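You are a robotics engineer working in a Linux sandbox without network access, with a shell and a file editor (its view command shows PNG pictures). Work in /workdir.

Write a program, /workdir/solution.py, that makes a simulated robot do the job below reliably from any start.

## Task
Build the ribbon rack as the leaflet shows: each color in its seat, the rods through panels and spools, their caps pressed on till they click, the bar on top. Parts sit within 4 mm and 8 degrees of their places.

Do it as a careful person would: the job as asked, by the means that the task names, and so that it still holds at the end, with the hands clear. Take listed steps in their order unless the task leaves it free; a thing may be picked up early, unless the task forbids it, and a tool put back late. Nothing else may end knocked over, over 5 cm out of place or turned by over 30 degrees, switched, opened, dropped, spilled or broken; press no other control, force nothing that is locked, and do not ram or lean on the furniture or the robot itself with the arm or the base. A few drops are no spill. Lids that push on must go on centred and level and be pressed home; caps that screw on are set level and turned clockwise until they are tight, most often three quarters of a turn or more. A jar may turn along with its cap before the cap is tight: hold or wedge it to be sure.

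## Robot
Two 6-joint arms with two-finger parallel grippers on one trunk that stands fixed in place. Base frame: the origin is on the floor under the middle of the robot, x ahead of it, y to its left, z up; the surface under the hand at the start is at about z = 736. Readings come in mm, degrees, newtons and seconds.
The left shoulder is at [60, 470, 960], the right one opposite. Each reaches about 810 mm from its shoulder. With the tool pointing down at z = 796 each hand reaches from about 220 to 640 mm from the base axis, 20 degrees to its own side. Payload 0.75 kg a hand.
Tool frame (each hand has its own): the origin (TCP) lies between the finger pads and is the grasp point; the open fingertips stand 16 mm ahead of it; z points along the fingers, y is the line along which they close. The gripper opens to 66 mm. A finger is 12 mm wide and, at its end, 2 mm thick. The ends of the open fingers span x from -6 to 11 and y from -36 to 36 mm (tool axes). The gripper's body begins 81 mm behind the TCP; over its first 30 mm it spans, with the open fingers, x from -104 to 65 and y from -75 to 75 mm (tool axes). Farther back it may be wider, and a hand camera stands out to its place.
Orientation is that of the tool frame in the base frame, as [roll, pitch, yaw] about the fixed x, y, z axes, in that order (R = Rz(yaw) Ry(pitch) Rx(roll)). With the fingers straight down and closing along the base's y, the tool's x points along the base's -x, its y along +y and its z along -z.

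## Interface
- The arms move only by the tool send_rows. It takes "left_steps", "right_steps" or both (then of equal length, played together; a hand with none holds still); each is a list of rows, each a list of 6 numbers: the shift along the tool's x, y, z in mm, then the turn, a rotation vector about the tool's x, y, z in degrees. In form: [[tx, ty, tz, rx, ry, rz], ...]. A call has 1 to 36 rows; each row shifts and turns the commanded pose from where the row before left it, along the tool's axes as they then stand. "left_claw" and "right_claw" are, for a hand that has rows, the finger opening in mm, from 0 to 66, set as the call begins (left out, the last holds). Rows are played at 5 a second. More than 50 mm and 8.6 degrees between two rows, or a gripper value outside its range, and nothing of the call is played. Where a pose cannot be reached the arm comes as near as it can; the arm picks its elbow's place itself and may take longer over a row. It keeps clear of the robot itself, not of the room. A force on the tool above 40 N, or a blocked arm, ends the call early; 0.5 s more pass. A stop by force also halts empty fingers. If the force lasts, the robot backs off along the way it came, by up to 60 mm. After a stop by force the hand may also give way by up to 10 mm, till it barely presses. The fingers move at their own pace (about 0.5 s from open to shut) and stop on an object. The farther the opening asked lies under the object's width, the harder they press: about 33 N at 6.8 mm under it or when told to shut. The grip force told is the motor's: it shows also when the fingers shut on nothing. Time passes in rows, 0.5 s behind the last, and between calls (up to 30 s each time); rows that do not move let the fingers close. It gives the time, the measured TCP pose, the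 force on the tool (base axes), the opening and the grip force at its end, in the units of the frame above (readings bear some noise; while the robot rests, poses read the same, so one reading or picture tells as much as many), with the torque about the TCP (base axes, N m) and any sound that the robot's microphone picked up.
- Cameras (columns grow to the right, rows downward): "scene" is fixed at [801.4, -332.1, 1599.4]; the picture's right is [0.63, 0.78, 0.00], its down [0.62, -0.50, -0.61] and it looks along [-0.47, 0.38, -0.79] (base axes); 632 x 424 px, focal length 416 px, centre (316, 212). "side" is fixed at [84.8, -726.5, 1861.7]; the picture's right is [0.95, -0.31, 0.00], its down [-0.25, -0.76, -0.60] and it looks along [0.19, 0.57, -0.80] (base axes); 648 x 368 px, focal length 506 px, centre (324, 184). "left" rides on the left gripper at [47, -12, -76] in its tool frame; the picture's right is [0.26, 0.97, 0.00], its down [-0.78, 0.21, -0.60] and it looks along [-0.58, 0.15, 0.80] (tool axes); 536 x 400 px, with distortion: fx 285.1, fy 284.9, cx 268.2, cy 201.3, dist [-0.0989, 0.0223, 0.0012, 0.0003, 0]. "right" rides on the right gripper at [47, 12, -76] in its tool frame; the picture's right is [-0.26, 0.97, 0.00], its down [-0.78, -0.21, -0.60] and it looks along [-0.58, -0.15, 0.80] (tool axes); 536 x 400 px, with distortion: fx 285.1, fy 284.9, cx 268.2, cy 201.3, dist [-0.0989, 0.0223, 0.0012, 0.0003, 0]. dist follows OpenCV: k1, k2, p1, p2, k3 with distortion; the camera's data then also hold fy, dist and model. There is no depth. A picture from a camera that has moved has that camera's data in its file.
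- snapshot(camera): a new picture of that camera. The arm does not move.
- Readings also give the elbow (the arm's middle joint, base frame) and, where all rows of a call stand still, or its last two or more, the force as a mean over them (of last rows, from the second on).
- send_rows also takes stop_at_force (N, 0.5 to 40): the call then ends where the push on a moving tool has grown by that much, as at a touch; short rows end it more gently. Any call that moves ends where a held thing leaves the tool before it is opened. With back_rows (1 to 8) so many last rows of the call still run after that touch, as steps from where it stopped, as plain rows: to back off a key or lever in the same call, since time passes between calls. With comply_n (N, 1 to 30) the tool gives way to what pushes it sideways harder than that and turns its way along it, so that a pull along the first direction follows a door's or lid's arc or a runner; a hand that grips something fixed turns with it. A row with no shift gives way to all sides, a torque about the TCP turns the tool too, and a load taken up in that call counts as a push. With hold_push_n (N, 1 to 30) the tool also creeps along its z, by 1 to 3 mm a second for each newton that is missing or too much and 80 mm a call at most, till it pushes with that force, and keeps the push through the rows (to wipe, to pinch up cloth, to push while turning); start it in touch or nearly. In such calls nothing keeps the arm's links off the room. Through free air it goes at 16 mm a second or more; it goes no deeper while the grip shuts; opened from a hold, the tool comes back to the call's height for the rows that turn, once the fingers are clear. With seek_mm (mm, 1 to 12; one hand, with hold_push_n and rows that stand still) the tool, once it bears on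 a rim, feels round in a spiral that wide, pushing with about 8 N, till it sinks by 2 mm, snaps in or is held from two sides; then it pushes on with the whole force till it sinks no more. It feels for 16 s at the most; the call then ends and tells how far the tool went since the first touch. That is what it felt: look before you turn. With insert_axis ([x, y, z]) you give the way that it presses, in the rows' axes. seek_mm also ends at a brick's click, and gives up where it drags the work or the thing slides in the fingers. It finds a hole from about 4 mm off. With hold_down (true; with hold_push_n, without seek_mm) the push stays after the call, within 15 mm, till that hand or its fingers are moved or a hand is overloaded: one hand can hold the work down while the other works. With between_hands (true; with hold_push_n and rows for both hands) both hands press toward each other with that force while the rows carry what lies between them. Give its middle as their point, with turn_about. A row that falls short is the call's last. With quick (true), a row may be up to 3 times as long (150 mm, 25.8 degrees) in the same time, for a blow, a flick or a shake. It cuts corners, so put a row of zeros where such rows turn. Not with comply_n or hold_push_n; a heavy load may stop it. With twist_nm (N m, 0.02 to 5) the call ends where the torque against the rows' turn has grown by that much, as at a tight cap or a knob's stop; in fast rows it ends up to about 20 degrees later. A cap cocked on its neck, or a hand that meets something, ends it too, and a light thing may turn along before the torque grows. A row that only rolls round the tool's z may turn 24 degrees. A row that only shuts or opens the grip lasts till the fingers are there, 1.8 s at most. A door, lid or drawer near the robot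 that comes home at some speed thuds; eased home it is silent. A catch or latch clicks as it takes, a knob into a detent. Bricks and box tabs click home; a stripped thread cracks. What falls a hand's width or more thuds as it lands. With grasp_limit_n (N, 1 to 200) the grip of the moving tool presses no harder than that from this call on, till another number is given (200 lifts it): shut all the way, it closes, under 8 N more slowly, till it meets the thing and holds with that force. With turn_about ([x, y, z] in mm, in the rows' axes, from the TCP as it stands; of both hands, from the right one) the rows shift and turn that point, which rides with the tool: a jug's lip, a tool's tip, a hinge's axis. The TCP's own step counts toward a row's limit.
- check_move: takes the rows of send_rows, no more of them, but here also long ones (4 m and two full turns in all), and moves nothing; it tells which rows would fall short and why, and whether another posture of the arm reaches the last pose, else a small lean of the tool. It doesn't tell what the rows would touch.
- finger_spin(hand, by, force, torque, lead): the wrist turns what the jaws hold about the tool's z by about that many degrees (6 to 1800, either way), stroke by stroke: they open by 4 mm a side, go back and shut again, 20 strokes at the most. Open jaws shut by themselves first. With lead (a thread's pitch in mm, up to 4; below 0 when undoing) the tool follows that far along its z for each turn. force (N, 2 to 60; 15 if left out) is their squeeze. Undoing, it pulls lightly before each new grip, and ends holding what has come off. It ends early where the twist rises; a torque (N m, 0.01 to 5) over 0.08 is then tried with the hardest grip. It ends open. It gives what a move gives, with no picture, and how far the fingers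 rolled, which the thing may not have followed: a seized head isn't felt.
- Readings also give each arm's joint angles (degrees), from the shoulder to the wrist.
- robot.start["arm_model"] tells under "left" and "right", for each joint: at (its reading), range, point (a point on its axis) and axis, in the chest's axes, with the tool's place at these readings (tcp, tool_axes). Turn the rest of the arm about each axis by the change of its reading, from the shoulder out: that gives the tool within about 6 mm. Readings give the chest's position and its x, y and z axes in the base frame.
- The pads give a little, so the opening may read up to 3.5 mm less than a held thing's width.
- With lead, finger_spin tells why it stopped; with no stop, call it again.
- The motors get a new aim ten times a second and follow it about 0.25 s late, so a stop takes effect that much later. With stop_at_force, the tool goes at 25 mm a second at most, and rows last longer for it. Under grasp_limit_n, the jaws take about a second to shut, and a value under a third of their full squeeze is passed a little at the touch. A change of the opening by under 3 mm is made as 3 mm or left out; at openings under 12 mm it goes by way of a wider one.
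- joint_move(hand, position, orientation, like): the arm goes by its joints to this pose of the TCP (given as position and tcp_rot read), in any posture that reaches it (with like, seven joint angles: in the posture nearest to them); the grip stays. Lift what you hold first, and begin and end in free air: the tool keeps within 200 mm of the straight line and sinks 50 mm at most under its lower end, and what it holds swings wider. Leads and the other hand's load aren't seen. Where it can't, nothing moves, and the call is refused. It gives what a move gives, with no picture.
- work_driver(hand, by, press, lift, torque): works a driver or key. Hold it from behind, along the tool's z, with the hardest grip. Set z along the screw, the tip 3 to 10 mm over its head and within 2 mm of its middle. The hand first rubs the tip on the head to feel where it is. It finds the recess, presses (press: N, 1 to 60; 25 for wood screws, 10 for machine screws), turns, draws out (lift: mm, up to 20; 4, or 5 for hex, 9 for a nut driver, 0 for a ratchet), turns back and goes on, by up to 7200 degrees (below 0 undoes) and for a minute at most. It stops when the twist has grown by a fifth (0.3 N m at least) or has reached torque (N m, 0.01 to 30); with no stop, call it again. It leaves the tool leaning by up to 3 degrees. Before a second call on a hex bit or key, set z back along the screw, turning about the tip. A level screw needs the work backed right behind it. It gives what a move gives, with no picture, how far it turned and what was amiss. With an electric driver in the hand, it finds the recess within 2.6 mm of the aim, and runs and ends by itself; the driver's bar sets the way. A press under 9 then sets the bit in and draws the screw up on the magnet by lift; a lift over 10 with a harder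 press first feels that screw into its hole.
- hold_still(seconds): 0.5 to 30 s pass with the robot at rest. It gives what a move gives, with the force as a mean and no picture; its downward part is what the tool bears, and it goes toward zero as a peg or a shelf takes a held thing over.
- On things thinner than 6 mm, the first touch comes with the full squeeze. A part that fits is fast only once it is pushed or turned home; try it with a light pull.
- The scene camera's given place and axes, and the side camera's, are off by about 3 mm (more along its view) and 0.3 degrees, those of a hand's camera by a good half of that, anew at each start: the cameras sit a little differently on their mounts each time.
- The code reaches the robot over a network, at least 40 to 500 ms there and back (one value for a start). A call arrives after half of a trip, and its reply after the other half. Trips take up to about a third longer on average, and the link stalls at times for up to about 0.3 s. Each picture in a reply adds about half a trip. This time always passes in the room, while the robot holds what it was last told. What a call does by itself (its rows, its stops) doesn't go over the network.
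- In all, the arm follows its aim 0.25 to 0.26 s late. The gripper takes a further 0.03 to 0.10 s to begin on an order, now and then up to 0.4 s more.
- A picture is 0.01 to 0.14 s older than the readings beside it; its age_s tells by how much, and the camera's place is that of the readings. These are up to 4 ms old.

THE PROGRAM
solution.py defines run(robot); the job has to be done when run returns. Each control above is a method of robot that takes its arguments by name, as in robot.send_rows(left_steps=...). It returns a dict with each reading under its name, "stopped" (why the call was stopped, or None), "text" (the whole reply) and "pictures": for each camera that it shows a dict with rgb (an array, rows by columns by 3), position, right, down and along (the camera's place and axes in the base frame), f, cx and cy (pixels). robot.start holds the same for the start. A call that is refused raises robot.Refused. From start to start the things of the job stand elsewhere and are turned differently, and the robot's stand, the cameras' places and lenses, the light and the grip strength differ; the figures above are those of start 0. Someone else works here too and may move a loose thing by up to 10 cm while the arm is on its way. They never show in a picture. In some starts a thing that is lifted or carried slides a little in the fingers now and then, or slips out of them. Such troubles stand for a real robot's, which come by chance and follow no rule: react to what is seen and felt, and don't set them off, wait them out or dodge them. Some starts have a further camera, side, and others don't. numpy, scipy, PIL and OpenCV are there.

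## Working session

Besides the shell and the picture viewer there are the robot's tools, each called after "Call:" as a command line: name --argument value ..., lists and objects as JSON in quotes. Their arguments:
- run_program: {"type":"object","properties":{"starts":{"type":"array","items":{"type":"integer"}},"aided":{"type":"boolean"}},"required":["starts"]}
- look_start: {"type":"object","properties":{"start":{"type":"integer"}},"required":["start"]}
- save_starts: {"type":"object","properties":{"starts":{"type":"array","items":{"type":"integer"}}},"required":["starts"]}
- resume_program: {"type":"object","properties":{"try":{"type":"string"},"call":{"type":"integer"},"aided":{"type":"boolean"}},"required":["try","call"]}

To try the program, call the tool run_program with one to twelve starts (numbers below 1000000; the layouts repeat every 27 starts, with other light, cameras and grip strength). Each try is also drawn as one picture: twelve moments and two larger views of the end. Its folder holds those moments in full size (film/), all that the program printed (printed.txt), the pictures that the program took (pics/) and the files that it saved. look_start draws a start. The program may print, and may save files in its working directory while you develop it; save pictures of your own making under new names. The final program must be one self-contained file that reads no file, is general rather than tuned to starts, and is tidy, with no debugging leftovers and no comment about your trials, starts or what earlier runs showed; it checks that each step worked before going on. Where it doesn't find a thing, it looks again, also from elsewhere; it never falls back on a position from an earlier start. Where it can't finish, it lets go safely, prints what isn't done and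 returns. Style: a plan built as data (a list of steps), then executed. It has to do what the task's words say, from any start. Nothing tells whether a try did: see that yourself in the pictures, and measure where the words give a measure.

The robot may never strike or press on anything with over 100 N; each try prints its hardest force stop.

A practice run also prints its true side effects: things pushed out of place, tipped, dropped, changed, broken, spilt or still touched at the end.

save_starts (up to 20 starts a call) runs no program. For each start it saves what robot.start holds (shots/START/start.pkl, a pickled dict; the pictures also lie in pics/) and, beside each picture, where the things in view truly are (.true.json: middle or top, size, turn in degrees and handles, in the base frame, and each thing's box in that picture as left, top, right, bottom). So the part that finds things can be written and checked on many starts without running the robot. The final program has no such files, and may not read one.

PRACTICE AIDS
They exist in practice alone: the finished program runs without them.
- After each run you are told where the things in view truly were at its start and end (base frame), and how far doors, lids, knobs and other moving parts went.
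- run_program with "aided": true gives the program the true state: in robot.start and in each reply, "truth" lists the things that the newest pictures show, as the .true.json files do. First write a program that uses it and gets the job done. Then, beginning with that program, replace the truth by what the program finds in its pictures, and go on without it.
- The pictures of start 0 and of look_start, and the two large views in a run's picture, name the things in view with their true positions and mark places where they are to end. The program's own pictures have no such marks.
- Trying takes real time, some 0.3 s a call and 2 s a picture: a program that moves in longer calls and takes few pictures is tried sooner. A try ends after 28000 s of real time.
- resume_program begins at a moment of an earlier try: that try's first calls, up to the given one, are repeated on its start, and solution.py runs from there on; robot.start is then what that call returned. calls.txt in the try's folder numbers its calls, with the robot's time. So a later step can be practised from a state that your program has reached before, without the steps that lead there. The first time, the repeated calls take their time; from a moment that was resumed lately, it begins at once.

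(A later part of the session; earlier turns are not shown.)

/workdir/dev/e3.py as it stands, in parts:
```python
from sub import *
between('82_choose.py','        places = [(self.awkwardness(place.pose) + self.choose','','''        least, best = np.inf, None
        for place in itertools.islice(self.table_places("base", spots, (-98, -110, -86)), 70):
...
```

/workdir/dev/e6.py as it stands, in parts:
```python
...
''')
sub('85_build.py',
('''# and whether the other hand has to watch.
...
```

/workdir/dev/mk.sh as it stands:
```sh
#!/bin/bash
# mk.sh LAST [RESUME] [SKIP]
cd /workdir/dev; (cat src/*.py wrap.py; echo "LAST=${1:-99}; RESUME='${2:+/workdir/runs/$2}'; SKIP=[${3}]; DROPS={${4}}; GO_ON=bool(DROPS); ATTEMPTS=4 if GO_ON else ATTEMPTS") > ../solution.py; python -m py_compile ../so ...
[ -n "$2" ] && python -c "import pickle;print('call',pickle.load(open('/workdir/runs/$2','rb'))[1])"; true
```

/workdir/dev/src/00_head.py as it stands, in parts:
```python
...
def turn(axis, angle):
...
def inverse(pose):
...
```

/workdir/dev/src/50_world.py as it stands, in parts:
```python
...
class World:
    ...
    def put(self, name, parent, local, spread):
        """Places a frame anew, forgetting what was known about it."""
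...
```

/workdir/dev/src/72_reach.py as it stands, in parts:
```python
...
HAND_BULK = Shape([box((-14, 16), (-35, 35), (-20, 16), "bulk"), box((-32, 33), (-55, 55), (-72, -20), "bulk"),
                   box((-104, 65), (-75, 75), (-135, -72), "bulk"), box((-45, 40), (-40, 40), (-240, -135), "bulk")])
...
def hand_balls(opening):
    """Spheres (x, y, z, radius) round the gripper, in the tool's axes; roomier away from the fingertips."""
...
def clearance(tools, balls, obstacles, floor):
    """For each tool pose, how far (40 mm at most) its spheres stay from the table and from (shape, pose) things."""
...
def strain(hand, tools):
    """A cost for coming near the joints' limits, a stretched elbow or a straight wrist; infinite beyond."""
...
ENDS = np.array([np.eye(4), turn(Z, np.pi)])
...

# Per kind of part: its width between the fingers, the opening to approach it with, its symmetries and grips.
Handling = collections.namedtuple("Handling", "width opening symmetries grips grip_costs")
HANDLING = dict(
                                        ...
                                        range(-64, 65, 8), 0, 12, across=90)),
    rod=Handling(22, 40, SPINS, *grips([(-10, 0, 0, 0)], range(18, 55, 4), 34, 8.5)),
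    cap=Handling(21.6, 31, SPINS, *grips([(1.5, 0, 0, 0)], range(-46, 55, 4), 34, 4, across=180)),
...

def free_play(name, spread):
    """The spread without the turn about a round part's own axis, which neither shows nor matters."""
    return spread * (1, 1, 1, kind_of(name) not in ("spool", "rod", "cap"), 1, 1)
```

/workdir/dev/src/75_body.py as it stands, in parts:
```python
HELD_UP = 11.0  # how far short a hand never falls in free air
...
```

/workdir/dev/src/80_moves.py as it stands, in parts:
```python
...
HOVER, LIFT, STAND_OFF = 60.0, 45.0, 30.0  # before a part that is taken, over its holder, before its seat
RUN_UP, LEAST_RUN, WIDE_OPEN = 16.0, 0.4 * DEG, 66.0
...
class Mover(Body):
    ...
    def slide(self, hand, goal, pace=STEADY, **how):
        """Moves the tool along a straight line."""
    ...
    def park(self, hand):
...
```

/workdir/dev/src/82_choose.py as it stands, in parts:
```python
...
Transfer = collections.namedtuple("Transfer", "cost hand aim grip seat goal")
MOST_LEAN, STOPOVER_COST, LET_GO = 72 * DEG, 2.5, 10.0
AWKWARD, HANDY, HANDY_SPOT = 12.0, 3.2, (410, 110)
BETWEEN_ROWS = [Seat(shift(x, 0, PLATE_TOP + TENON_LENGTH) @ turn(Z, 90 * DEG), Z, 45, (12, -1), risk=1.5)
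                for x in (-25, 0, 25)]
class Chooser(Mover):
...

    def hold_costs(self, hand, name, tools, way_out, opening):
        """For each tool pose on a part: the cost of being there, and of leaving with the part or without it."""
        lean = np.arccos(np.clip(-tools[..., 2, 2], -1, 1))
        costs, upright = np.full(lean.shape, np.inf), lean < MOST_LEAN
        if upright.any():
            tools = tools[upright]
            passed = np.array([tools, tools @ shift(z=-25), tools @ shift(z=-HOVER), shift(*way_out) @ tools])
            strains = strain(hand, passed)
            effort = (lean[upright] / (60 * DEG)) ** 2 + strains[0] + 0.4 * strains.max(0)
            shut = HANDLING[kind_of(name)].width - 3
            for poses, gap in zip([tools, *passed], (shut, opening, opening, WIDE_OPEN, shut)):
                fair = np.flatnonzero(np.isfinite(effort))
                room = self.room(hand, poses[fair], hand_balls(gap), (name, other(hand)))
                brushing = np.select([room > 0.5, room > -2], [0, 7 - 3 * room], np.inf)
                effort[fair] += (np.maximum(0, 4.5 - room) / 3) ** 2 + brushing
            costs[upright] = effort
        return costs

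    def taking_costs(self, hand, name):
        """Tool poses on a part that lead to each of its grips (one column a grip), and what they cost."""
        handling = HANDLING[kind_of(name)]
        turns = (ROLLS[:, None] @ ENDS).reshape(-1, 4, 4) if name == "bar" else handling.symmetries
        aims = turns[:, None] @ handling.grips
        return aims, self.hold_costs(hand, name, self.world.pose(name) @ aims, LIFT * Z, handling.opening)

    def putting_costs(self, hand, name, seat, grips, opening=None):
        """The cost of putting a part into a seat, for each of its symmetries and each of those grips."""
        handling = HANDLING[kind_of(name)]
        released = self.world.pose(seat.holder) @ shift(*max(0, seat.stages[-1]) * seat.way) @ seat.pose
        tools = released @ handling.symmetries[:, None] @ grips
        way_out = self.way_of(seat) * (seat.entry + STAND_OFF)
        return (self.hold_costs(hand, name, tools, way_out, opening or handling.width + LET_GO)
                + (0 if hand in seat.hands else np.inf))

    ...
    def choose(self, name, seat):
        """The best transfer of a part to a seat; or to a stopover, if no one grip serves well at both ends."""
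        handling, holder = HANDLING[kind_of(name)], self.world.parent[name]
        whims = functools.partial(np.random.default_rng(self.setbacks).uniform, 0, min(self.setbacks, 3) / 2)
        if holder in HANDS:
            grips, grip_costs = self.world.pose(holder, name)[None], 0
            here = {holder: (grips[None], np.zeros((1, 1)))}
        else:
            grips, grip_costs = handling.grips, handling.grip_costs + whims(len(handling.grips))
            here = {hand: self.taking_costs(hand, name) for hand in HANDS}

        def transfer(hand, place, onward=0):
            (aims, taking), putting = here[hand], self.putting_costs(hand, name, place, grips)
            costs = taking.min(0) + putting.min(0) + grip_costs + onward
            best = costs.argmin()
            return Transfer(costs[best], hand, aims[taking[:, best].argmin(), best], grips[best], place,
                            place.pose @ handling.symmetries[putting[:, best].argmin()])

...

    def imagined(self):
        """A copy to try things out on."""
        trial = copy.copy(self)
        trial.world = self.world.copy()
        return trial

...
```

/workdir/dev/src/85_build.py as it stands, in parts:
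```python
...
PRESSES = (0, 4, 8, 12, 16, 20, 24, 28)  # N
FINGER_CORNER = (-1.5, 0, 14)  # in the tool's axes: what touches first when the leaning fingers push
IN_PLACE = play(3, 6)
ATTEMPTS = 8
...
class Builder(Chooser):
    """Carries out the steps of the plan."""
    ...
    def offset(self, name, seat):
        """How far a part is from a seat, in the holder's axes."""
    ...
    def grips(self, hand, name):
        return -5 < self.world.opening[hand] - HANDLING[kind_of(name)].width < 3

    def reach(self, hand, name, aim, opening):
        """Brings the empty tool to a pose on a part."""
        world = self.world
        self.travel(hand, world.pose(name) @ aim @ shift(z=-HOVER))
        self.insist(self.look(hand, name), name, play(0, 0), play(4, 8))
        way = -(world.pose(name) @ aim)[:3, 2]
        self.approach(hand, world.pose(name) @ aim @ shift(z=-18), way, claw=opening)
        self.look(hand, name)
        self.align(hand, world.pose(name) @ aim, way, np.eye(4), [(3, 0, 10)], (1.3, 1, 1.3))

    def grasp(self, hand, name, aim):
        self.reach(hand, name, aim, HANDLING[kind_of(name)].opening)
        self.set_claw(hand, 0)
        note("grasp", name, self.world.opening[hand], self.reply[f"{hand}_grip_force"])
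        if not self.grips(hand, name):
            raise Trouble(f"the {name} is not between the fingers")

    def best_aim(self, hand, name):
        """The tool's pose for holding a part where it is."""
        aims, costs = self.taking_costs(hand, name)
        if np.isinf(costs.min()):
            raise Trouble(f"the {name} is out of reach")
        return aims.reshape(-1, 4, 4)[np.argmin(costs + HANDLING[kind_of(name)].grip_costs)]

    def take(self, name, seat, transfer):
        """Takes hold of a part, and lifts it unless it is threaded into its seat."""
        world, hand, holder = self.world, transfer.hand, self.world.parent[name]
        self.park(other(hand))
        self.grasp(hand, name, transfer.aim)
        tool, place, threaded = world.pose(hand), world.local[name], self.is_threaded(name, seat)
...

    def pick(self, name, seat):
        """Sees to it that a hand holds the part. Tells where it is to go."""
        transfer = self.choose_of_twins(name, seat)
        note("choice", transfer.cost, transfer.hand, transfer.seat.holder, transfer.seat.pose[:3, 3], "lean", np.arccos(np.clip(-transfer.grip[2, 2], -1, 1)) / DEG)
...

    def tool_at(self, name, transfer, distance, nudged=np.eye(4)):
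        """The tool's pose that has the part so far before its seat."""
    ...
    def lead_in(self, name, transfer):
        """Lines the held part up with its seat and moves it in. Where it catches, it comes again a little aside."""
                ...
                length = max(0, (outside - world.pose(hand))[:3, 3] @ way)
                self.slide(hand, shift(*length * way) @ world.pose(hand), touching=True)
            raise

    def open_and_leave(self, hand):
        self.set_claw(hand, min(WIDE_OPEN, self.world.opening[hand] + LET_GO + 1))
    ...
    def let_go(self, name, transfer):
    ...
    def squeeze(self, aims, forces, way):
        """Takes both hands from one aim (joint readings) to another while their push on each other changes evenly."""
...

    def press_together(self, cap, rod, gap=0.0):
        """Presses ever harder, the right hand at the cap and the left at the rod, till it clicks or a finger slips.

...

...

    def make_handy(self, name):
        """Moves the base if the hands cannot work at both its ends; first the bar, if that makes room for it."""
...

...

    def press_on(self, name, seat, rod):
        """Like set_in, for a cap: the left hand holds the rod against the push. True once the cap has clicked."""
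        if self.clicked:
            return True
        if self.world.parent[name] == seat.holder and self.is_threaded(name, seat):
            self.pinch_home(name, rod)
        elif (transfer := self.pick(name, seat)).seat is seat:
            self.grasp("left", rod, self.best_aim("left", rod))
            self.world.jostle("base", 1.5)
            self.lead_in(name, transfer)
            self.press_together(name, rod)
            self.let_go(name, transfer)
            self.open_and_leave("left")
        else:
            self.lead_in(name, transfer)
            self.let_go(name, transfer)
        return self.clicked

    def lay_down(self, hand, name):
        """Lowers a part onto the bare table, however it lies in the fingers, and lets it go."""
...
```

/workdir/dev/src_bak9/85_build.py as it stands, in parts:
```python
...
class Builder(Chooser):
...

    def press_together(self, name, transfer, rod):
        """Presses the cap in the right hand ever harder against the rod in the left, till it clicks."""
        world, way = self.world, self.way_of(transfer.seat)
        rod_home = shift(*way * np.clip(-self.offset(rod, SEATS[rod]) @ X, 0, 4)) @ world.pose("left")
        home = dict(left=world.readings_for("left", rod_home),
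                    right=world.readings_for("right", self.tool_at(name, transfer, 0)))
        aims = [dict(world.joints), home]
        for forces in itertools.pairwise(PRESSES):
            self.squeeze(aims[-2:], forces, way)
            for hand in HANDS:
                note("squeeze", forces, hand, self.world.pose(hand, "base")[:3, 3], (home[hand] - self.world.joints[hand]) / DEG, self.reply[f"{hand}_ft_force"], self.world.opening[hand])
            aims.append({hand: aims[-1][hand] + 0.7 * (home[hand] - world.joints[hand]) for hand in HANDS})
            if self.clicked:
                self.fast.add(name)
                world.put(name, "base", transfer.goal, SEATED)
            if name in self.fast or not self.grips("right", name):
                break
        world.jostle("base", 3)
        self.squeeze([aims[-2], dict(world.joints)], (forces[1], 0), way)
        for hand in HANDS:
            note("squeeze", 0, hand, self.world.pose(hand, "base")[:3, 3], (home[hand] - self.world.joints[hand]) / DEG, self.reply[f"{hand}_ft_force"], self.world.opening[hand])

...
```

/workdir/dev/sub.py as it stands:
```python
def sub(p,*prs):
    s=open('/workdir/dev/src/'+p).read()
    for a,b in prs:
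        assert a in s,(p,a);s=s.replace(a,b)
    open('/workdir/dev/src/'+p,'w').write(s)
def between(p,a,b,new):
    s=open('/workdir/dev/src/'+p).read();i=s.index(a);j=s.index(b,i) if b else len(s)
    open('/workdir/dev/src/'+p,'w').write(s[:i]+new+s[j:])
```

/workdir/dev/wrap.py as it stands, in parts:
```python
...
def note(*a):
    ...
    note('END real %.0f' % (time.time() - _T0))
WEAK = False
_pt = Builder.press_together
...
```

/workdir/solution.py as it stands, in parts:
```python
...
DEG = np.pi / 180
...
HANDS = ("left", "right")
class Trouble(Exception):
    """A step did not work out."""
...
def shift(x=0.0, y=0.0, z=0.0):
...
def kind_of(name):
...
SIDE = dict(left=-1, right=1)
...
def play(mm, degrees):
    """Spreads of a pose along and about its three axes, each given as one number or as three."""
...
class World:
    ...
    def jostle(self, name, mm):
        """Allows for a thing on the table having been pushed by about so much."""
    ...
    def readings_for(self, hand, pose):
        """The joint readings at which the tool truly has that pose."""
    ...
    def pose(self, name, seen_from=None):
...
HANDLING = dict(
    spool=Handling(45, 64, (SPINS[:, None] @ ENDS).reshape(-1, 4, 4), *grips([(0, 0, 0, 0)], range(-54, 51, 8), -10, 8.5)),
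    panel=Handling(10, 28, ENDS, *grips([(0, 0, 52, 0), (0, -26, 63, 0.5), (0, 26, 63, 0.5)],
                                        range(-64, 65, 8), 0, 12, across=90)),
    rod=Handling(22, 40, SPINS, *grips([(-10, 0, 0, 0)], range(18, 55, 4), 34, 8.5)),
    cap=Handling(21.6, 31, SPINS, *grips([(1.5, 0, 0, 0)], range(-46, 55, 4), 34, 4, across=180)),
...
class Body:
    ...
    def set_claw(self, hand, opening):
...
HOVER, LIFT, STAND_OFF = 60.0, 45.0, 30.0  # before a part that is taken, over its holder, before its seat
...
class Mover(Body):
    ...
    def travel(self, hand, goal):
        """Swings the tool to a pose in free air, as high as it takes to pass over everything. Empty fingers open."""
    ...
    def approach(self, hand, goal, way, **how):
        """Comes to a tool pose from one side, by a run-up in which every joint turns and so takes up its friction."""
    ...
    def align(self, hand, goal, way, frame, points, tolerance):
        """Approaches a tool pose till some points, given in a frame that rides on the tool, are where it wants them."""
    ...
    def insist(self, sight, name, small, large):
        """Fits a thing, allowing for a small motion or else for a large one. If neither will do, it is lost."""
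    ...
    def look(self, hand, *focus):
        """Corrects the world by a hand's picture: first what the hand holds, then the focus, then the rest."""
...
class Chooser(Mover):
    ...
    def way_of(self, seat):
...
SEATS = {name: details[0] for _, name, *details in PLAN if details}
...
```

Call:
resume_program --try "034_start63" --call 421 --aided true

```text
start 63: the program ran to its end; ended at 1124 s after 186 calls; force stops 0; side effects: none; picture: runs/038_start63/film.png
truly, at the start (base frame, mm): oak rack base middle [464.0, 89.0, 760.0], turned -80.0 degrees; red ribbon spool middle [285.0, 232.0, 773.0], turned -176.0 degrees; orange ribbon spool middle [386.0, -181.0, 773.0], turned -168.0 degrees; yellow ribbon spool middle [277.0, 336.0, 773.0], turned -176.0 degrees; green ribbon spool middle [365.0, -79.0, 773.0], turned -168.0 degrees; blue ribbon spool middle [406.0, -282.0, 773.0], turned -168.0 degrees; purple ribbon spool middle [289.0, 180.0, 773.0], turned -176.0 degrees; pink ribbon spool middle [396.0, -232.0, 773.0], turned -168.0 degrees; teal ribbon spool middle [273.0, 388.0, 773.0], turned -176.0 degrees; brown ribbon spool middle [375.0, -130.0, 773.0], turned -168.0 degrees; black ribbon spool middle [281.0, 284.0, 773.0], turned -176.0 degrees; white end panel middle [502.0, -165.0, 796.0], turned -47.0 degrees; white end panel middle [537.0, -201.0, 796.0], turned -47.0 degrees; wooden rod middle [458.0, 353.0, 764.0], turned 152.0 degrees; wooden rod middle [504.0, 329.0, 764.0], turned 152.0 degrees; oak tie bar middle [613.0, 45.0, 753.0], turned 94.0 degrees
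truly, at the end (base frame, mm): oak rack base middle [464.0, 88.0, 760.0], turned -81.0 degrees; red ribbon spool middle [419.0, 134.0, 786.0], turned 10.0 degrees; orange ribbon spool middle [423.0, 108.0, 785.0], turned 9.0 degrees; yellow ribbon spool middle [429.0, 83.0, 785.0], turned 9.0 degrees; green ribbon spool middle [432.0, 57.0, 786.0], turned 10.0 degrees; blue ribbon spool middle [436.0, 31.0, 785.0], turned 9.0 degrees; purple ribbon spool middle [490.0, 146.0, 785.0], turned -171.0 degrees; pink ribbon spool middle [494.0, 120.0, 785.0], turned 8.0 degrees; teal ribbon spool middle [499.0, 94.0, 785.0], turned -171.0 degrees; brown ribbon spool middle [503.0, 68.0, 785.0], turned -171.0 degrees; black ribbon spool middle [509.0, 42.0, 785.0], turned -171.0 degrees; white end panel middle [452.0, 162.0, 796.0], turned -81.0 degrees; white end panel middle [477.0, 14.0, 796.0], turned -79.0 degrees; wooden rod middle [500.0, 98.0, 784.0], turned -171.0 degrees; wooden rod middle [428.0, 87.0, 784.0], turned -170.0 degrees; oak tie bar middle [613.0, 45.0, 753.0], turned 94.0 degrees
Trouble with the first cap: the first cap is not where it was
Trouble with the first cap: something holds the right hand up
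Trouble with the first cap: something is in the right hand's way
Trouble with the first cap: something is in the right hand's way
step 15 <run_path>.Trouble: the first cap is not in its place after 8 attempts
```

```bash
cd /workdir/dev; grep -E "STEP|seated|stage|CAUGHT|TROUBLE|past|REPLY|Error" ../runs/038_start63/log.txt | cut -c1-80 | paste -sd' ' | sed 's/  */ /g'
```

```text
[421] STEP 15 press_on ['first cap'] real 1 t 776.10 [444] stage 1 [ 2.03 0.19 -0.32] [0.14 0.46 0.11] [445] past 4 -1.14 [446] past 8 -1.02 [451] seated first cap [0.23 0.38 0.05] 0.17 (0.67 1.00) (0.96 1.00) [466] past 4 -3.47 [467] past 8 -3.35 [468] past 12 -2.13 [469] past 16 -0.85 [470] REPLY stopped in row 6 (right hand): the arm was blocked (hand on somethin [487] TROUBLE the first cap is not where it was [516] stage -2 [ 1.04 1.14 -1.44] [ 0.06 -0.14 0.12] [520] seated first cap [ 0.31 0.19 -0.26] 0.89 (0.87 1.00) (0.83 0.99) [542] TROUBLE something holds the right hand up [559] TROUBLE something is in the right hand's way [576] TROUBLE something is in the right hand's way [597] stage 1 [ 2.44 -0.3 -0.47] [-0.02 0.3 0.04] [598] past 4 -2.84 [599] past 8 -2.72 [604] seated first cap [ 1.22 1.09 -1.02] 0.67 (0.50 1.00) (0.98 1.00)
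```

```bash
cd /workdir/runs; for r in 034_start53 034_start59 034_start63; do echo == $r; grep -E "choice|pursue .* panel|TROUBLE|grasp .* panel|stage|CAUGHT" $r/log.txt | grep -B7 -A1 -m1 "has slid" | cut -c1-130 | sed 's/  */ /g'; done; grep "squeeze" 034_start53/log.txt | sed -E 's/(squeeze[^]]*\]).*/\1/' | head -12 | paste - -
```

```text
== 034_start53
[302] pursue second panel [0.89 0.89] 0.87 [-0.06 -0.02 0.01 -0. 0.06 0. ]
[307] grasp second panel 9.00 24.90
[309] pursue second panel [0.82 0.82 0. ] 0.81 [-0.18 0.69 -0.7 0.48 0.36 0.42]
[312] pursue second panel [0.24 0.61 2. ] 0.81 [ 0.96 -0.6 -6.34 -0.5 -1.62 -0.39]
[313] pursue second panel [0.66 0.66 2. ] 0.82 [-0.66 0.37 -0.63 0.56 1.27 0.11]
[315] pursue second panel [0.71 0.71 2. ] 0.64 [ 0.08 -0.18 -0.05 -0.06 -0.01 0.01]
[316] pursue second panel [0.72 0.72 2. ] 0.82 [-0.02 0.15 -0.08 0.04 0.03 0.01]
[317] TROUBLE the second panel has slid in the fingers
[320] choice 0.07 right base [75.5 0. 18.6] lean 7.89
== 034_start59
[246] stage -0.50 [-0.07 -0.35 0.98] [ 0.27 -0. 0.1 ]
[250] choice 5.92 right base [75.5 0. 18.6] lean 24.00
[252] pursue first panel [0.92 0.92] 0.89 [-0.15 -0.03 0.03 0.02 0.16 -0. ]
[257] grasp first panel 9.00 26.90
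[259] pursue first panel [0.8 0.8 0. ] 0.64 [-1.63 -0.6 0.39 -0.31 -0.09 -0.41]
[262] pursue first panel [0.12 0.72 2. ] 0.89 [ 0.3 0.59 -13.2 0.5 0.27 0.41]
[263] pursue first panel [0.82 0.82 0. ] 0.68 [ 1.31 -0.97 -1.09 0.04 0.12 -0.13]
[264] TROUBLE the first panel has slid in the fingers
[267] choice 5.55 right base [75.5 0. 18.6] lean 23.88
== 034_start63
[322] pursue first panel [0.8 0.8] 0.75 [ 0.22 0.47 0.25 -0.09 -0.02 -0.39]
[322] choice 1.38 right base [75.5 0. 18.6] lean 24.00
[325] pursue second panel [0.91 0.91] 0.89 [-0.1 -0.05 0.07 -0.01 0.08 0.02]
[329] grasp second panel 9.00 28.60
[331] pursue second panel [0.81 0.81 0. ] 0.64 [-1.89 -1.04 0.11 1.01 -0.33 -0.11]
[334] pursue second panel [0.16 0.68 2. ] 0.89 [ 1.23 -1.11 -16.12 -1.67 -0.33 0.18]
[335] pursue second panel [0.78 0.78 0. ] 0.68 [ 0.8 -0.34 -0.47 0.19 0.88 0.08]
[336] TROUBLE the second panel has slid in the fingers
[339] choice 0.63 right base [75.5 0. 18.6] lean 24.43
[424] squeeze (0 4) left [-94.59  35.48  50.27]	[424] squeeze (0 4) right [98.28 36.97 54.36]
[425] squeeze (4 8) left [-94.97  35.05  50.35]	[425] squeeze (4 8) right [97.76 36.71 56.95]
[426] squeeze (8 12) left [-95.14  35.27  49.75]	[426] squeeze (8 12) right [97.94 36.91 55.05]
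[427] squeeze (12 16) left [-93.01  35.22  51.67]	[427] squeeze (12 16) right [97.12 36.17 54.64]
[428] squeeze 0 left [-92.23  35.08  52.45]	[428] squeeze 0 right [96.02 35.47 54.04]
[461] squeeze (0 4) left [-94.62 -33.92  48.72]	[461] squeeze (0 4) right [ 98.25 -34.25  51.45]
```

```bash
cd /workdir/dev; cat > e7.py <<'E'
from sub import *
between('85_build.py','    def reach(self','    def best_aim(self','''    def grasp(self, hand, name, aim):
        """Shuts the fingers on a part, with the tool at that pose on it."""
        world, handling = self.world, HANDLING[kind_of(name)]
        self.travel(hand, world.pose(name) @ aim @ shift(z=-HOVER))
        self.insist(self.look(hand, name), name, play(0, 0), play(4, 8))
        way = -(world.pose(name) @ aim)[:3, 2]
        self.approach(hand, world.pose(name) @ aim @ shift(z=-18), way, claw=handling.opening)
        self.look(hand, name)
        self.align(hand, world.pose(name) @ aim, way, np.eye(4), [(3, 0, 10)], (1.3, 1, 1.3))
        self.set_claw(hand, 0)
        note("grasp", name, world.opening[hand], self.reply[f"{hand}_grip_force"])
        if not self.grips(hand, name):
            raise Trouble(f"the {name} is not between the fingers")

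''')
between('85_build.py','    def press_together(self','    def make_handy(self','''    def press_together(self, name, transfer, rod):
        """Presses the cap in the right hand ever harder against the rod in the left, till it clicks or a grip gives."""
        world, way = self.world, self.way_of(transfer.seat)
        tools = dict(left=shift(*way * np.clip(-self.offset(rod, SEATS[rod]) @ X, 0, 4)) @ world.pose("left"),
                     right=self.tool_at(name, transfer, 0))
        home = {hand: world.readings_for(hand, tools[hand]) for hand in HANDS}
        aims = [dict(world.joints), home]
        with contextlib.suppress(Trouble):  # a stop ends the press, and takes the push off by itself
            for forces in itertools.pairwise(PRESSES):
                self.squeeze(aims[-2:], forces, way)
                for hand in HANDS:
                    note("squeeze", forces, hand, self.world.pose(hand, "base")[:3, 3], (home[hand] - self.world.joints[hand]) / DEG, self.reply[f"{hand}_ft_force"], self.world.opening[hand])
                aims.append({hand: aims[-1][hand] + 0.5 * (home[hand] - world.joints[hand]) for hand in HANDS})
                past_home = sum(SIDE[hand] * (tools[hand] - world.pose(hand))[:3, 3] @ way for hand in HANDS)
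                note("past", forces[1], past_home)
                if self.clicked or past_home > 7:
                    break
            self.squeeze([aims[-2], dict(world.joints)], (forces[1], 0), way)
        world.jostle("base", 3)

''')
between('85_build.py','    def press_on(self','    def lay_down(self','''    def press_on(self, name, seat, rod):
        """Like set_in, for a cap: the left hand holds the rod against the push. True once the cap has clicked."""
        if self.clicked:
            return True
        transfer = self.pick(name, seat)
        if transfer.seat is seat:
            self.grasp("left", rod, self.best_aim("left", rod))
            self.world.jostle("base", 1.5)
            self.lead_in(name, transfer)
            self.press_together(name, transfer, rod)
            self.let_go(name, transfer)
            self.open_and_leave("left")
        else:
            self.lead_in(name, transfer)
            self.let_go(name, transfer)
        return self.clicked

''')
sub('85_build.py',("FINGER_CORNER = (-1.5, 0, 14)  # in the tool's axes: what touches first when the leaning fingers push\n",''))
s=open('wrap.py').read();s=s[:s.index('WEAK = False')]+'''WEAK = []
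_pt = Builder.press_together
def _p(self, cap, *a):
    global PRESSES
    keep = PRESSES
    if cap in WEAK: PRESSES = PRESSES[:3]; WEAK.remove(cap)
    try: _pt(self, cap, *a)
    finally: PRESSES = keep
Builder.press_together = _p
''';open('wrap.py','w').write(s)
E
PYTHONPATH=. python e7.py; ./mk.sh 16 034_start63/ck15.pkl; echo "WEAK=['first cap','second cap']" >> ../solution.py
```

```text
call 421
```

Call:
resume_program --try "034_start63" --call 421 --aided true

```text
start 63: the program ran to its end; ended at 1019 s after 121 calls; force stops 0; side effects: none; picture: runs/039_start63/film.png
truly, at the start (base frame, mm): oak rack base middle [464.0, 89.0, 760.0], turned -80.0 degrees; red ribbon spool middle [285.0, 232.0, 773.0], turned -176.0 degrees; orange ribbon spool middle [386.0, -181.0, 773.0], turned -168.0 degrees; yellow ribbon spool middle [277.0, 336.0, 773.0], turned -176.0 degrees; green ribbon spool middle [365.0, -79.0, 773.0], turned -168.0 degrees; blue ribbon spool middle [406.0, -282.0, 773.0], turned -168.0 degrees; purple ribbon spool middle [289.0, 180.0, 773.0], turned -176.0 degrees; pink ribbon spool middle [396.0, -232.0, 773.0], turned -168.0 degrees; teal ribbon spool middle [273.0, 388.0, 773.0], turned -176.0 degrees; brown ribbon spool middle [375.0, -130.0, 773.0], turned -168.0 degrees; black ribbon spool middle [281.0, 284.0, 773.0], turned -176.0 degrees; white end panel middle [502.0, -165.0, 796.0], turned -47.0 degrees; white end panel middle [537.0, -201.0, 796.0], turned -47.0 degrees; wooden rod middle [458.0, 353.0, 764.0], turned 152.0 degrees; wooden rod middle [504.0, 329.0, 764.0], turned 152.0 degrees; oak tie bar middle [613.0, 45.0, 753.0], turned 94.0 degrees
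truly, at the end (base frame, mm): oak rack base middle [464.0, 89.0, 760.0], turned -80.0 degrees; red ribbon spool middle [420.0, 135.0, 786.0], turned -170.0 degrees; orange ribbon spool middle [425.0, 109.0, 786.0], turned 9.0 degrees; yellow ribbon spool middle [430.0, 83.0, 785.0], turned 10.0 degrees; green ribbon spool middle [433.0, 57.0, 786.0], turned 10.0 degrees; blue ribbon spool middle [437.0, 31.0, 785.0], turned 10.0 degrees; purple ribbon spool middle [491.0, 147.0, 786.0], turned 10.0 degrees; pink ribbon spool middle [496.0, 121.0, 786.0], turned 10.0 degrees; teal ribbon spool middle [500.0, 95.0, 785.0], turned 10.0 degrees; brown ribbon spool middle [505.0, 70.0, 785.0], turned -170.0 degrees; black ribbon spool middle [509.0, 43.0, 785.0], turned 10.0 degrees; white end panel middle [453.0, 163.0, 796.0], turned -80.0 degrees; white end panel middle [477.0, 14.0, 796.0], turned -80.0 degrees; wooden rod middle [500.0, 98.0, 784.0], turned -170.0 degrees; wooden rod middle [429.0, 86.0, 784.0], turned -171.0 degrees; oak tie bar middle [613.0, 45.0, 753.0], turned 94.0 degrees
```

```bash
cd /workdir/dev; grep -E "STEP|choice|seated|stage|CAUGHT|TROUBLE|past|REPLY|Error" ../runs/039_start63/log.txt | cut -c1-80 | paste -sd' ' | sed 's/  */ /g'
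```

```text
[421] STEP 15 press_on ['first cap'] real 0 t 776.10 [421] choice 3.66 right base [92.6 36. 41.4] lean 26.00 [445] stage 1 [3.39 0.45 0.16] [-0.16 0.2 0.15] [446] past 4 -0.93 [447] past 8 -0.96 [452] seated first cap [ 1.68 1.28 -0.57] 0.34 (0.64 1.00) (0.96 1.00) [455] choice 1.09 right base [92.6 36. 41.4] lean 30.00 [471] past 4 -2.13 [472] past 8 -2.29 [473] past 12 -2.06 [474] REPLY None {'heard': 'snap'} ['heard: snap'] [474] past 16 1.75 [481] STEP 16 press_on ['second cap'] real 320 t 896.20 [481] choice 6.54 right base [ 92.6 -36. 41.4] lean 18.00 [505] stage 1 [1.33 0.21 0.43] [ 0.33 -0.45 0.27] [506] past 4 -1.41 [507] past 8 -1.11 [512] seated second cap [ 0.5 0.75 -0.16] 0.25 (0.67 1.00) (0.91 1.00) [515] choice 0.90 right base [ 92.6 -36. 41.4] lean 30.00 [531] past 4 1.65 [532] past 8 1.58 [533] past 12 2.09 [534] past 16 2.40 [535] REPLY None {'heard': 'snap'} ['heard: snap'] [535] past 20 4.49
```

```bash
cd /workdir/dev; cp -r src src_bak10; cat > e7.py <<'E'
from sub import *
sub('72_reach.py',('''
# Per kind of part: its width''','''TENON_LEANS = np.arange(-40, 33, 8)  # toward the panel's top
TENON_GRIPS = np.array([shift(z=-9.5 - max(0, lean) / 7) @ turn(Y, (90 + lean) * DEG) @ end
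                        @ shift(-4, 0, -12.5 - abs(lean) / 20) for lean in TENON_LEANS for end in ENDS])

# Per kind of part: its width'''),
('''    rod=Handling(22''','''    tenon=Handling(50, 64, ENDS, TENON_GRIPS, np.add.outer((TENON_LEANS / 40) ** 2, (0, 1)).ravel()),
    rod=Handling(22'''),
('''def free_play(''','''def handling_for(name, grip):
    """How a part is handled with the tool in that pose on it. From edge to edge, a panel is held by its tenon."""
    return HANDLING["tenon" if kind_of(name) == "panel" and abs(grip[1, 1]) > 0.7 else kind_of(name)]


def free_play('''))
sub('82_choose.py',
('def hold_costs(self, hand, name, tools, way_out, opening):','def hold_costs(self, hand, name, tools, way_out, width, opening):'),
('''            shut = HANDLING[kind_of(name)].width - 3
            for poses, gap in zip([tools, *passed], (shut, opening, opening, WIDE_OPEN, shut)):''','''            for poses, gap in zip([tools, *passed], (width - 3, opening, opening, WIDE_OPEN, width - 3)):'''),
('''    def taking_costs(self, hand, name):
        """Tool poses on a part that lead to each of its grips (one column a grip), and what they cost."""
        handling = HANDLING[kind_of(name)]
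''','''    def taking_costs(self, hand, name, handling):
        """Tool poses on a part that lead to each of its grips (one column a grip), and what they cost."""
'''),
('''        return aims, self.hold_costs(hand, name, self.world.pose(name) @ aims, LIFT * Z, handling.opening)
''','''        tools = self.world.pose(name) @ aims
        return aims, self.hold_costs(hand, name, tools, LIFT * Z, handling.width, handling.opening)

    def best_hold(self, hands, name, handling):
        """Which of the hands takes hold of a part the most easily, and the tool's pose on the part."""
        aims, costs = map(np.array, zip(*(self.taking_costs(hand, name, handling) for hand in hands)))
        best = np.unravel_index(np.argmin(costs + handling.grip_costs), costs.shape)
        note("hold", costs[best], best)
        if np.isinf(costs[best]):
            raise Trouble(f"the {name} is out of reach")
        return hands[best[0]], aims[best]
'''),
('way_out, opening or handling.width + LET_GO)','way_out, handling.width, opening or handling.width + LET_GO)'),
('self.taking_costs(hand, name) for','self.taking_costs(hand, name, handling) for'),
('''    def imagined(self):''','''    def meeting(self, giver, name):
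        """Where a hand has to hold a panel out, and the pose on it in which the other hand's tool takes it."""
        handling, grip = HANDLING["panel"], self.world.pose(giver, name)
        aims = (handling.symmetries[:, None] @ handling.grips).reshape(-1, 4, 4)
        room = clearance(aims, hand_balls(WIDE_OPEN), [(HAND_BULK, grip)], -np.inf)
        poses = np.array([[self.world.pose("table") @ shift(*MEETING_POINT) @ turn(Z, yaw * DEG) @ turn(Y, tilt * DEG)]
                          for yaw in range(0, 360, 15) for tilt in range(-60, 61, 15)])
        costs = (sum(strain(hand, poses @ tools @ shift(z=-back))
                     for hand, tools in ((giver, grip), (other(giver), aims)) for back in (0, HOVER))
                 + np.tile(handling.grip_costs, 2) + ((40 - room) / 15) ** 2)
        pose, aim = np.unravel_index(costs.argmin(), costs.shape)
        note("meeting", costs.min(), room[aim], pose, aim)
        return poses[pose, 0] @ grip, aims[aim]

    def imagined(self):'''),
('AWKWARD, HANDY, HANDY_SPOT = 12.0, 3.2, (410, 110)\n','AWKWARD, HANDY, HANDY_SPOT, MEETING_POINT = 12.0, 3.2, (410, 110), (400, 0, 160)\n'))
between('85_build.py','    def best_aim(self','    def take(self','')
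sub('85_build.py',
('''        return -5 < self.world.opening[hand] - HANDLING[kind_of(name)].width < 3''','''        return -5 < self.world.opening[hand] - handling_for(name, self.world.pose(hand, name)).width < 3'''),
('''        world, handling = self.world, HANDLING[kind_of(name)]
        self.travel(hand, world.pose(name) @ aim''','''        world, handling = self.world, handling_for(name, aim)
        self.travel(hand, world.pose(name) @ aim'''),
('self.grasp("left", rod, self.best_aim("left", rod))','self.grasp("left", rod, self.best_hold(["left"], rod, HANDLING["rod"])[1])'),
('''    def pick(self, name, seat):
        """Sees to it that a hand holds the part. Tells where it is to go."""
''','''    def raise_if_fallen(self, name, seat):
        """A panel that lies flat is lifted by its tenon, and passed to the other hand."""
        world = self.world
        if world.parent[name] not in HANDS and abs(world.pose(name)[2, 0]) > 0.6:
            hand, aim = self.best_hold(HANDS, name, HANDLING["tenon"])
            self.take(name, seat, Transfer(0, hand, aim, aim, seat, seat.pose))
        giver = world.parent[name]
        if giver in HANDS and handling_for(name, world.pose(giver, name)) is HANDLING["tenon"]:
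            tool, aim = self.meeting(giver, name)
            self.travel(giver, tool)
            self.look(giver)
            self.grasp(other(giver), name, aim)
            world.put(name, other(giver), inverse(aim), play(1.5, 2.5))
            self.open_and_leave(giver)
            self.park(giver)
            self.look(other(giver))

    def pick(self, name, seat):
        """Sees to it that a hand holds the part. Tells where it is to go."""
        if kind_of(name) == "panel":
            self.raise_if_fallen(name, seat)
'''),
('''                self.slide(hand, shift(*length * way) @ world.pose(hand), touching=True)
''','''                self.slide(hand, shift(*length * way) @ world.pose(hand), touching=True)
                if (outside - world.pose(hand))[:3, 3] @ way > 2 * HELD_UP:  # it sticks: leave it rather than drag all
                    world.put(name, seat.holder, world.pose(name, seat.holder), free_play(name, play(3, 3)))
'''))
E
PYTHONPATH=. python e7.py; ./mk.sh 99; cat t_search.py; cat lk.py | head -30; grep -l "DROP .* panel" ../runs/*/log.txt
```

```text
from lk import *
import multiprocessing as mp
def job(r):
    s=int(r.split('start')[1]);N=numbers(r)[:12];L=[load(r,n) for n in N];rows=[]
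    try: K=kit_poses(truth(s))[1]
    except Exception: return []
    k=-1
    for c,S,w,tr in L:
        k+=c==L[0][0]
        if k>2 or (k>0 and c not in HANDS): continue
        S.fit(w,w.things())
        for name in K:
            v=w.copy();v.forget(name);S.likeness=None
            for g in S.guesses(v,name,RESTING[kind_of(name)],[]):
                q=S.judge(g,name);d,a=gap_between(g.local[name],K[name]);a=min(a,np.pi-a) if name in('base','bar') else a
                rows.append((r,k,c,name,q,d,a/DEG))
    return rows
if __name__=='__main__':
    R=sys.argv[1:] or ['021_start0','021_start5','021_start6','021_start7','023_start1','023_start2','023_start8','023_start11','023_start21','023_start24','018_start4']
    rows=sum(mp.Pool(2).map(job,R),[]);pickle.dump(rows,open('/tmp/search.pkl','wb'))
    for name in SEARCH_ORDER[:6]:
        good=[max([x[4] for x in rows if x[0]==r and x[3]==name and x[5]<25 and x[6]<8],default=0) for r in R]
        bad=[max([x[4] for x in rows if x[0]==r and x[3]==name and (x[5]>45 or x[6]>15)],default=0) for r in R]
        print('%-12s'%name,np.array(good),'\n     bad    ',np.array(bad))
"""lk.py run n1 n2 ... : overlay after refit (suffix p = prior)"""
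from lib import *
import zlib,os
def rundir(r): return sorted(glob.glob(f'/workdir/runs/{r}*'))[0]
def load(r,n):
    c,d,wv,tr=pickle.loads(zlib.decompress(open(rundir(r)+'/looks/%04d.pkl'%n,'rb').read()))
    d['rgb']=cv2.imdecode(d['rgb'],1);w=World();vars(w).update(wv)
    if 'printer' not in w.slot: w.slot['printer']=np.arange(6)+len(w.covariance);w.covariance=np.pad(w.covariance,(0,6))
    return c,Sight(c,Picture(d)),w,tr
def numbers(r): return sorted(int(f[:4]) for f in os.listdir(rundir(r)+'/looks'))
def relook(c,S,w,focus='base'):
    b=Builder.__new__(Builder);b.world=w;b.snapshot=lambda c:S;b.look(c,focus);return b
if __name__=='__main__':
    r=sys.argv[1];N=numbers(r);ims=[];A=sys.argv[2:];sc=2 if len(A)==1 else 1.5 if len(A)<=2 else 1 if len(A)<=6 else .8
    for a in A:
        n=min(N,key=lambda k:abs(k-int(a.rstrip('pr'))));c,S,w,tr=load(r,n)
        if a[-1] not in 'pr': relook(c,S,w)
        im=draw(S,w,s=sc,names=[c if c in HANDS else 'left'] if a[-1]=='r' else None);cv2.putText(im,str(n),(5,20),0,.6,(255,255,0),2);ims.append(im)
    montage(ims,'a',min(len(A),3 if len(A)<=6 else 4))
```

```bash
cd /workdir/dev; export OMP_NUM_THREADS=1 OPENBLAS_NUM_THREADS=1; python lk.py 031_start43 333p 334p 335p; grep -n -A9 "def forget\|def pose\|def lineage\|def tie\|def loosen" src/50_world.py | grep -v '^--' | cut -d- -f2- | head -60
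```

```text
45:    def forget(self, name):
        self.parent.pop(name, None)

    def swap(self, one, another):
        """Lets two parts of the same shape trade their names."""
        for table in (self.slot, self.parent, self.local):
            table[one], table[another] = table[another], table[one]

53:    def loosen(self, name, spread, about=np.eye(4)):
        """Allows for a motion of that spread, in the axes of a pose that is given in the frame."""
        root = adjoint(about) * spread
        self.covariance[np.ix_(self.slot[name], self.slot[name])] += root @ root.T

    def jostle(self, name, mm):
        """Allows for a thing on the table having been pushed by about so much."""
        if self.parent.get(name) == "table":
            level = inverse(self.local[name]) @ shift(*self.local[name][:3, 3])
            self.loosen(name, play((mm, mm, 0), (0, 0, 0.6 * mm)), level)
72:    def lineage(self, name):
        """The frame and those that carry it; empty if its place is not known."""
        line = []
        while name in self.parent:
            line.append(name)
            name = self.parent[name]
        return line if name is None else []

    def things(self, within=None):
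        """The things whose place is known, or those of them that a frame carries (itself included)."""
101:    def pose(self, name, seen_from=None):
        pose = np.eye(4)
        for frame in self.lineage(name):
            pose = self.local[frame] @ pose
            if frame in HANDS:
                pose = tool_pose(frame, self.true_joints(frame, self.joints[frame])) @ pose
        return inverse(self.pose(seen_from)) @ pose if seen_from else pose

    def slopes(self, name):
        """How the frame moves in the base frame with each of the filter's unknowns."""
164:    def tie(self, name, other, pose, spread):
        """Takes in that the frame has that pose in the other one, to within that spread."""
        slopes = self._relative_slopes(name, other) / spread[:, None]
        modes = self.modes(slopes)
        pull = slopes @ modes
        miss = step_between(self.pose(name, other), pose) / spread
        self.correct(modes @ np.linalg.solve(np.eye(modes.shape[1]) + pull.T @ pull, pull.T @ miss))
        self.learn(modes, pull.T @ pull)
```

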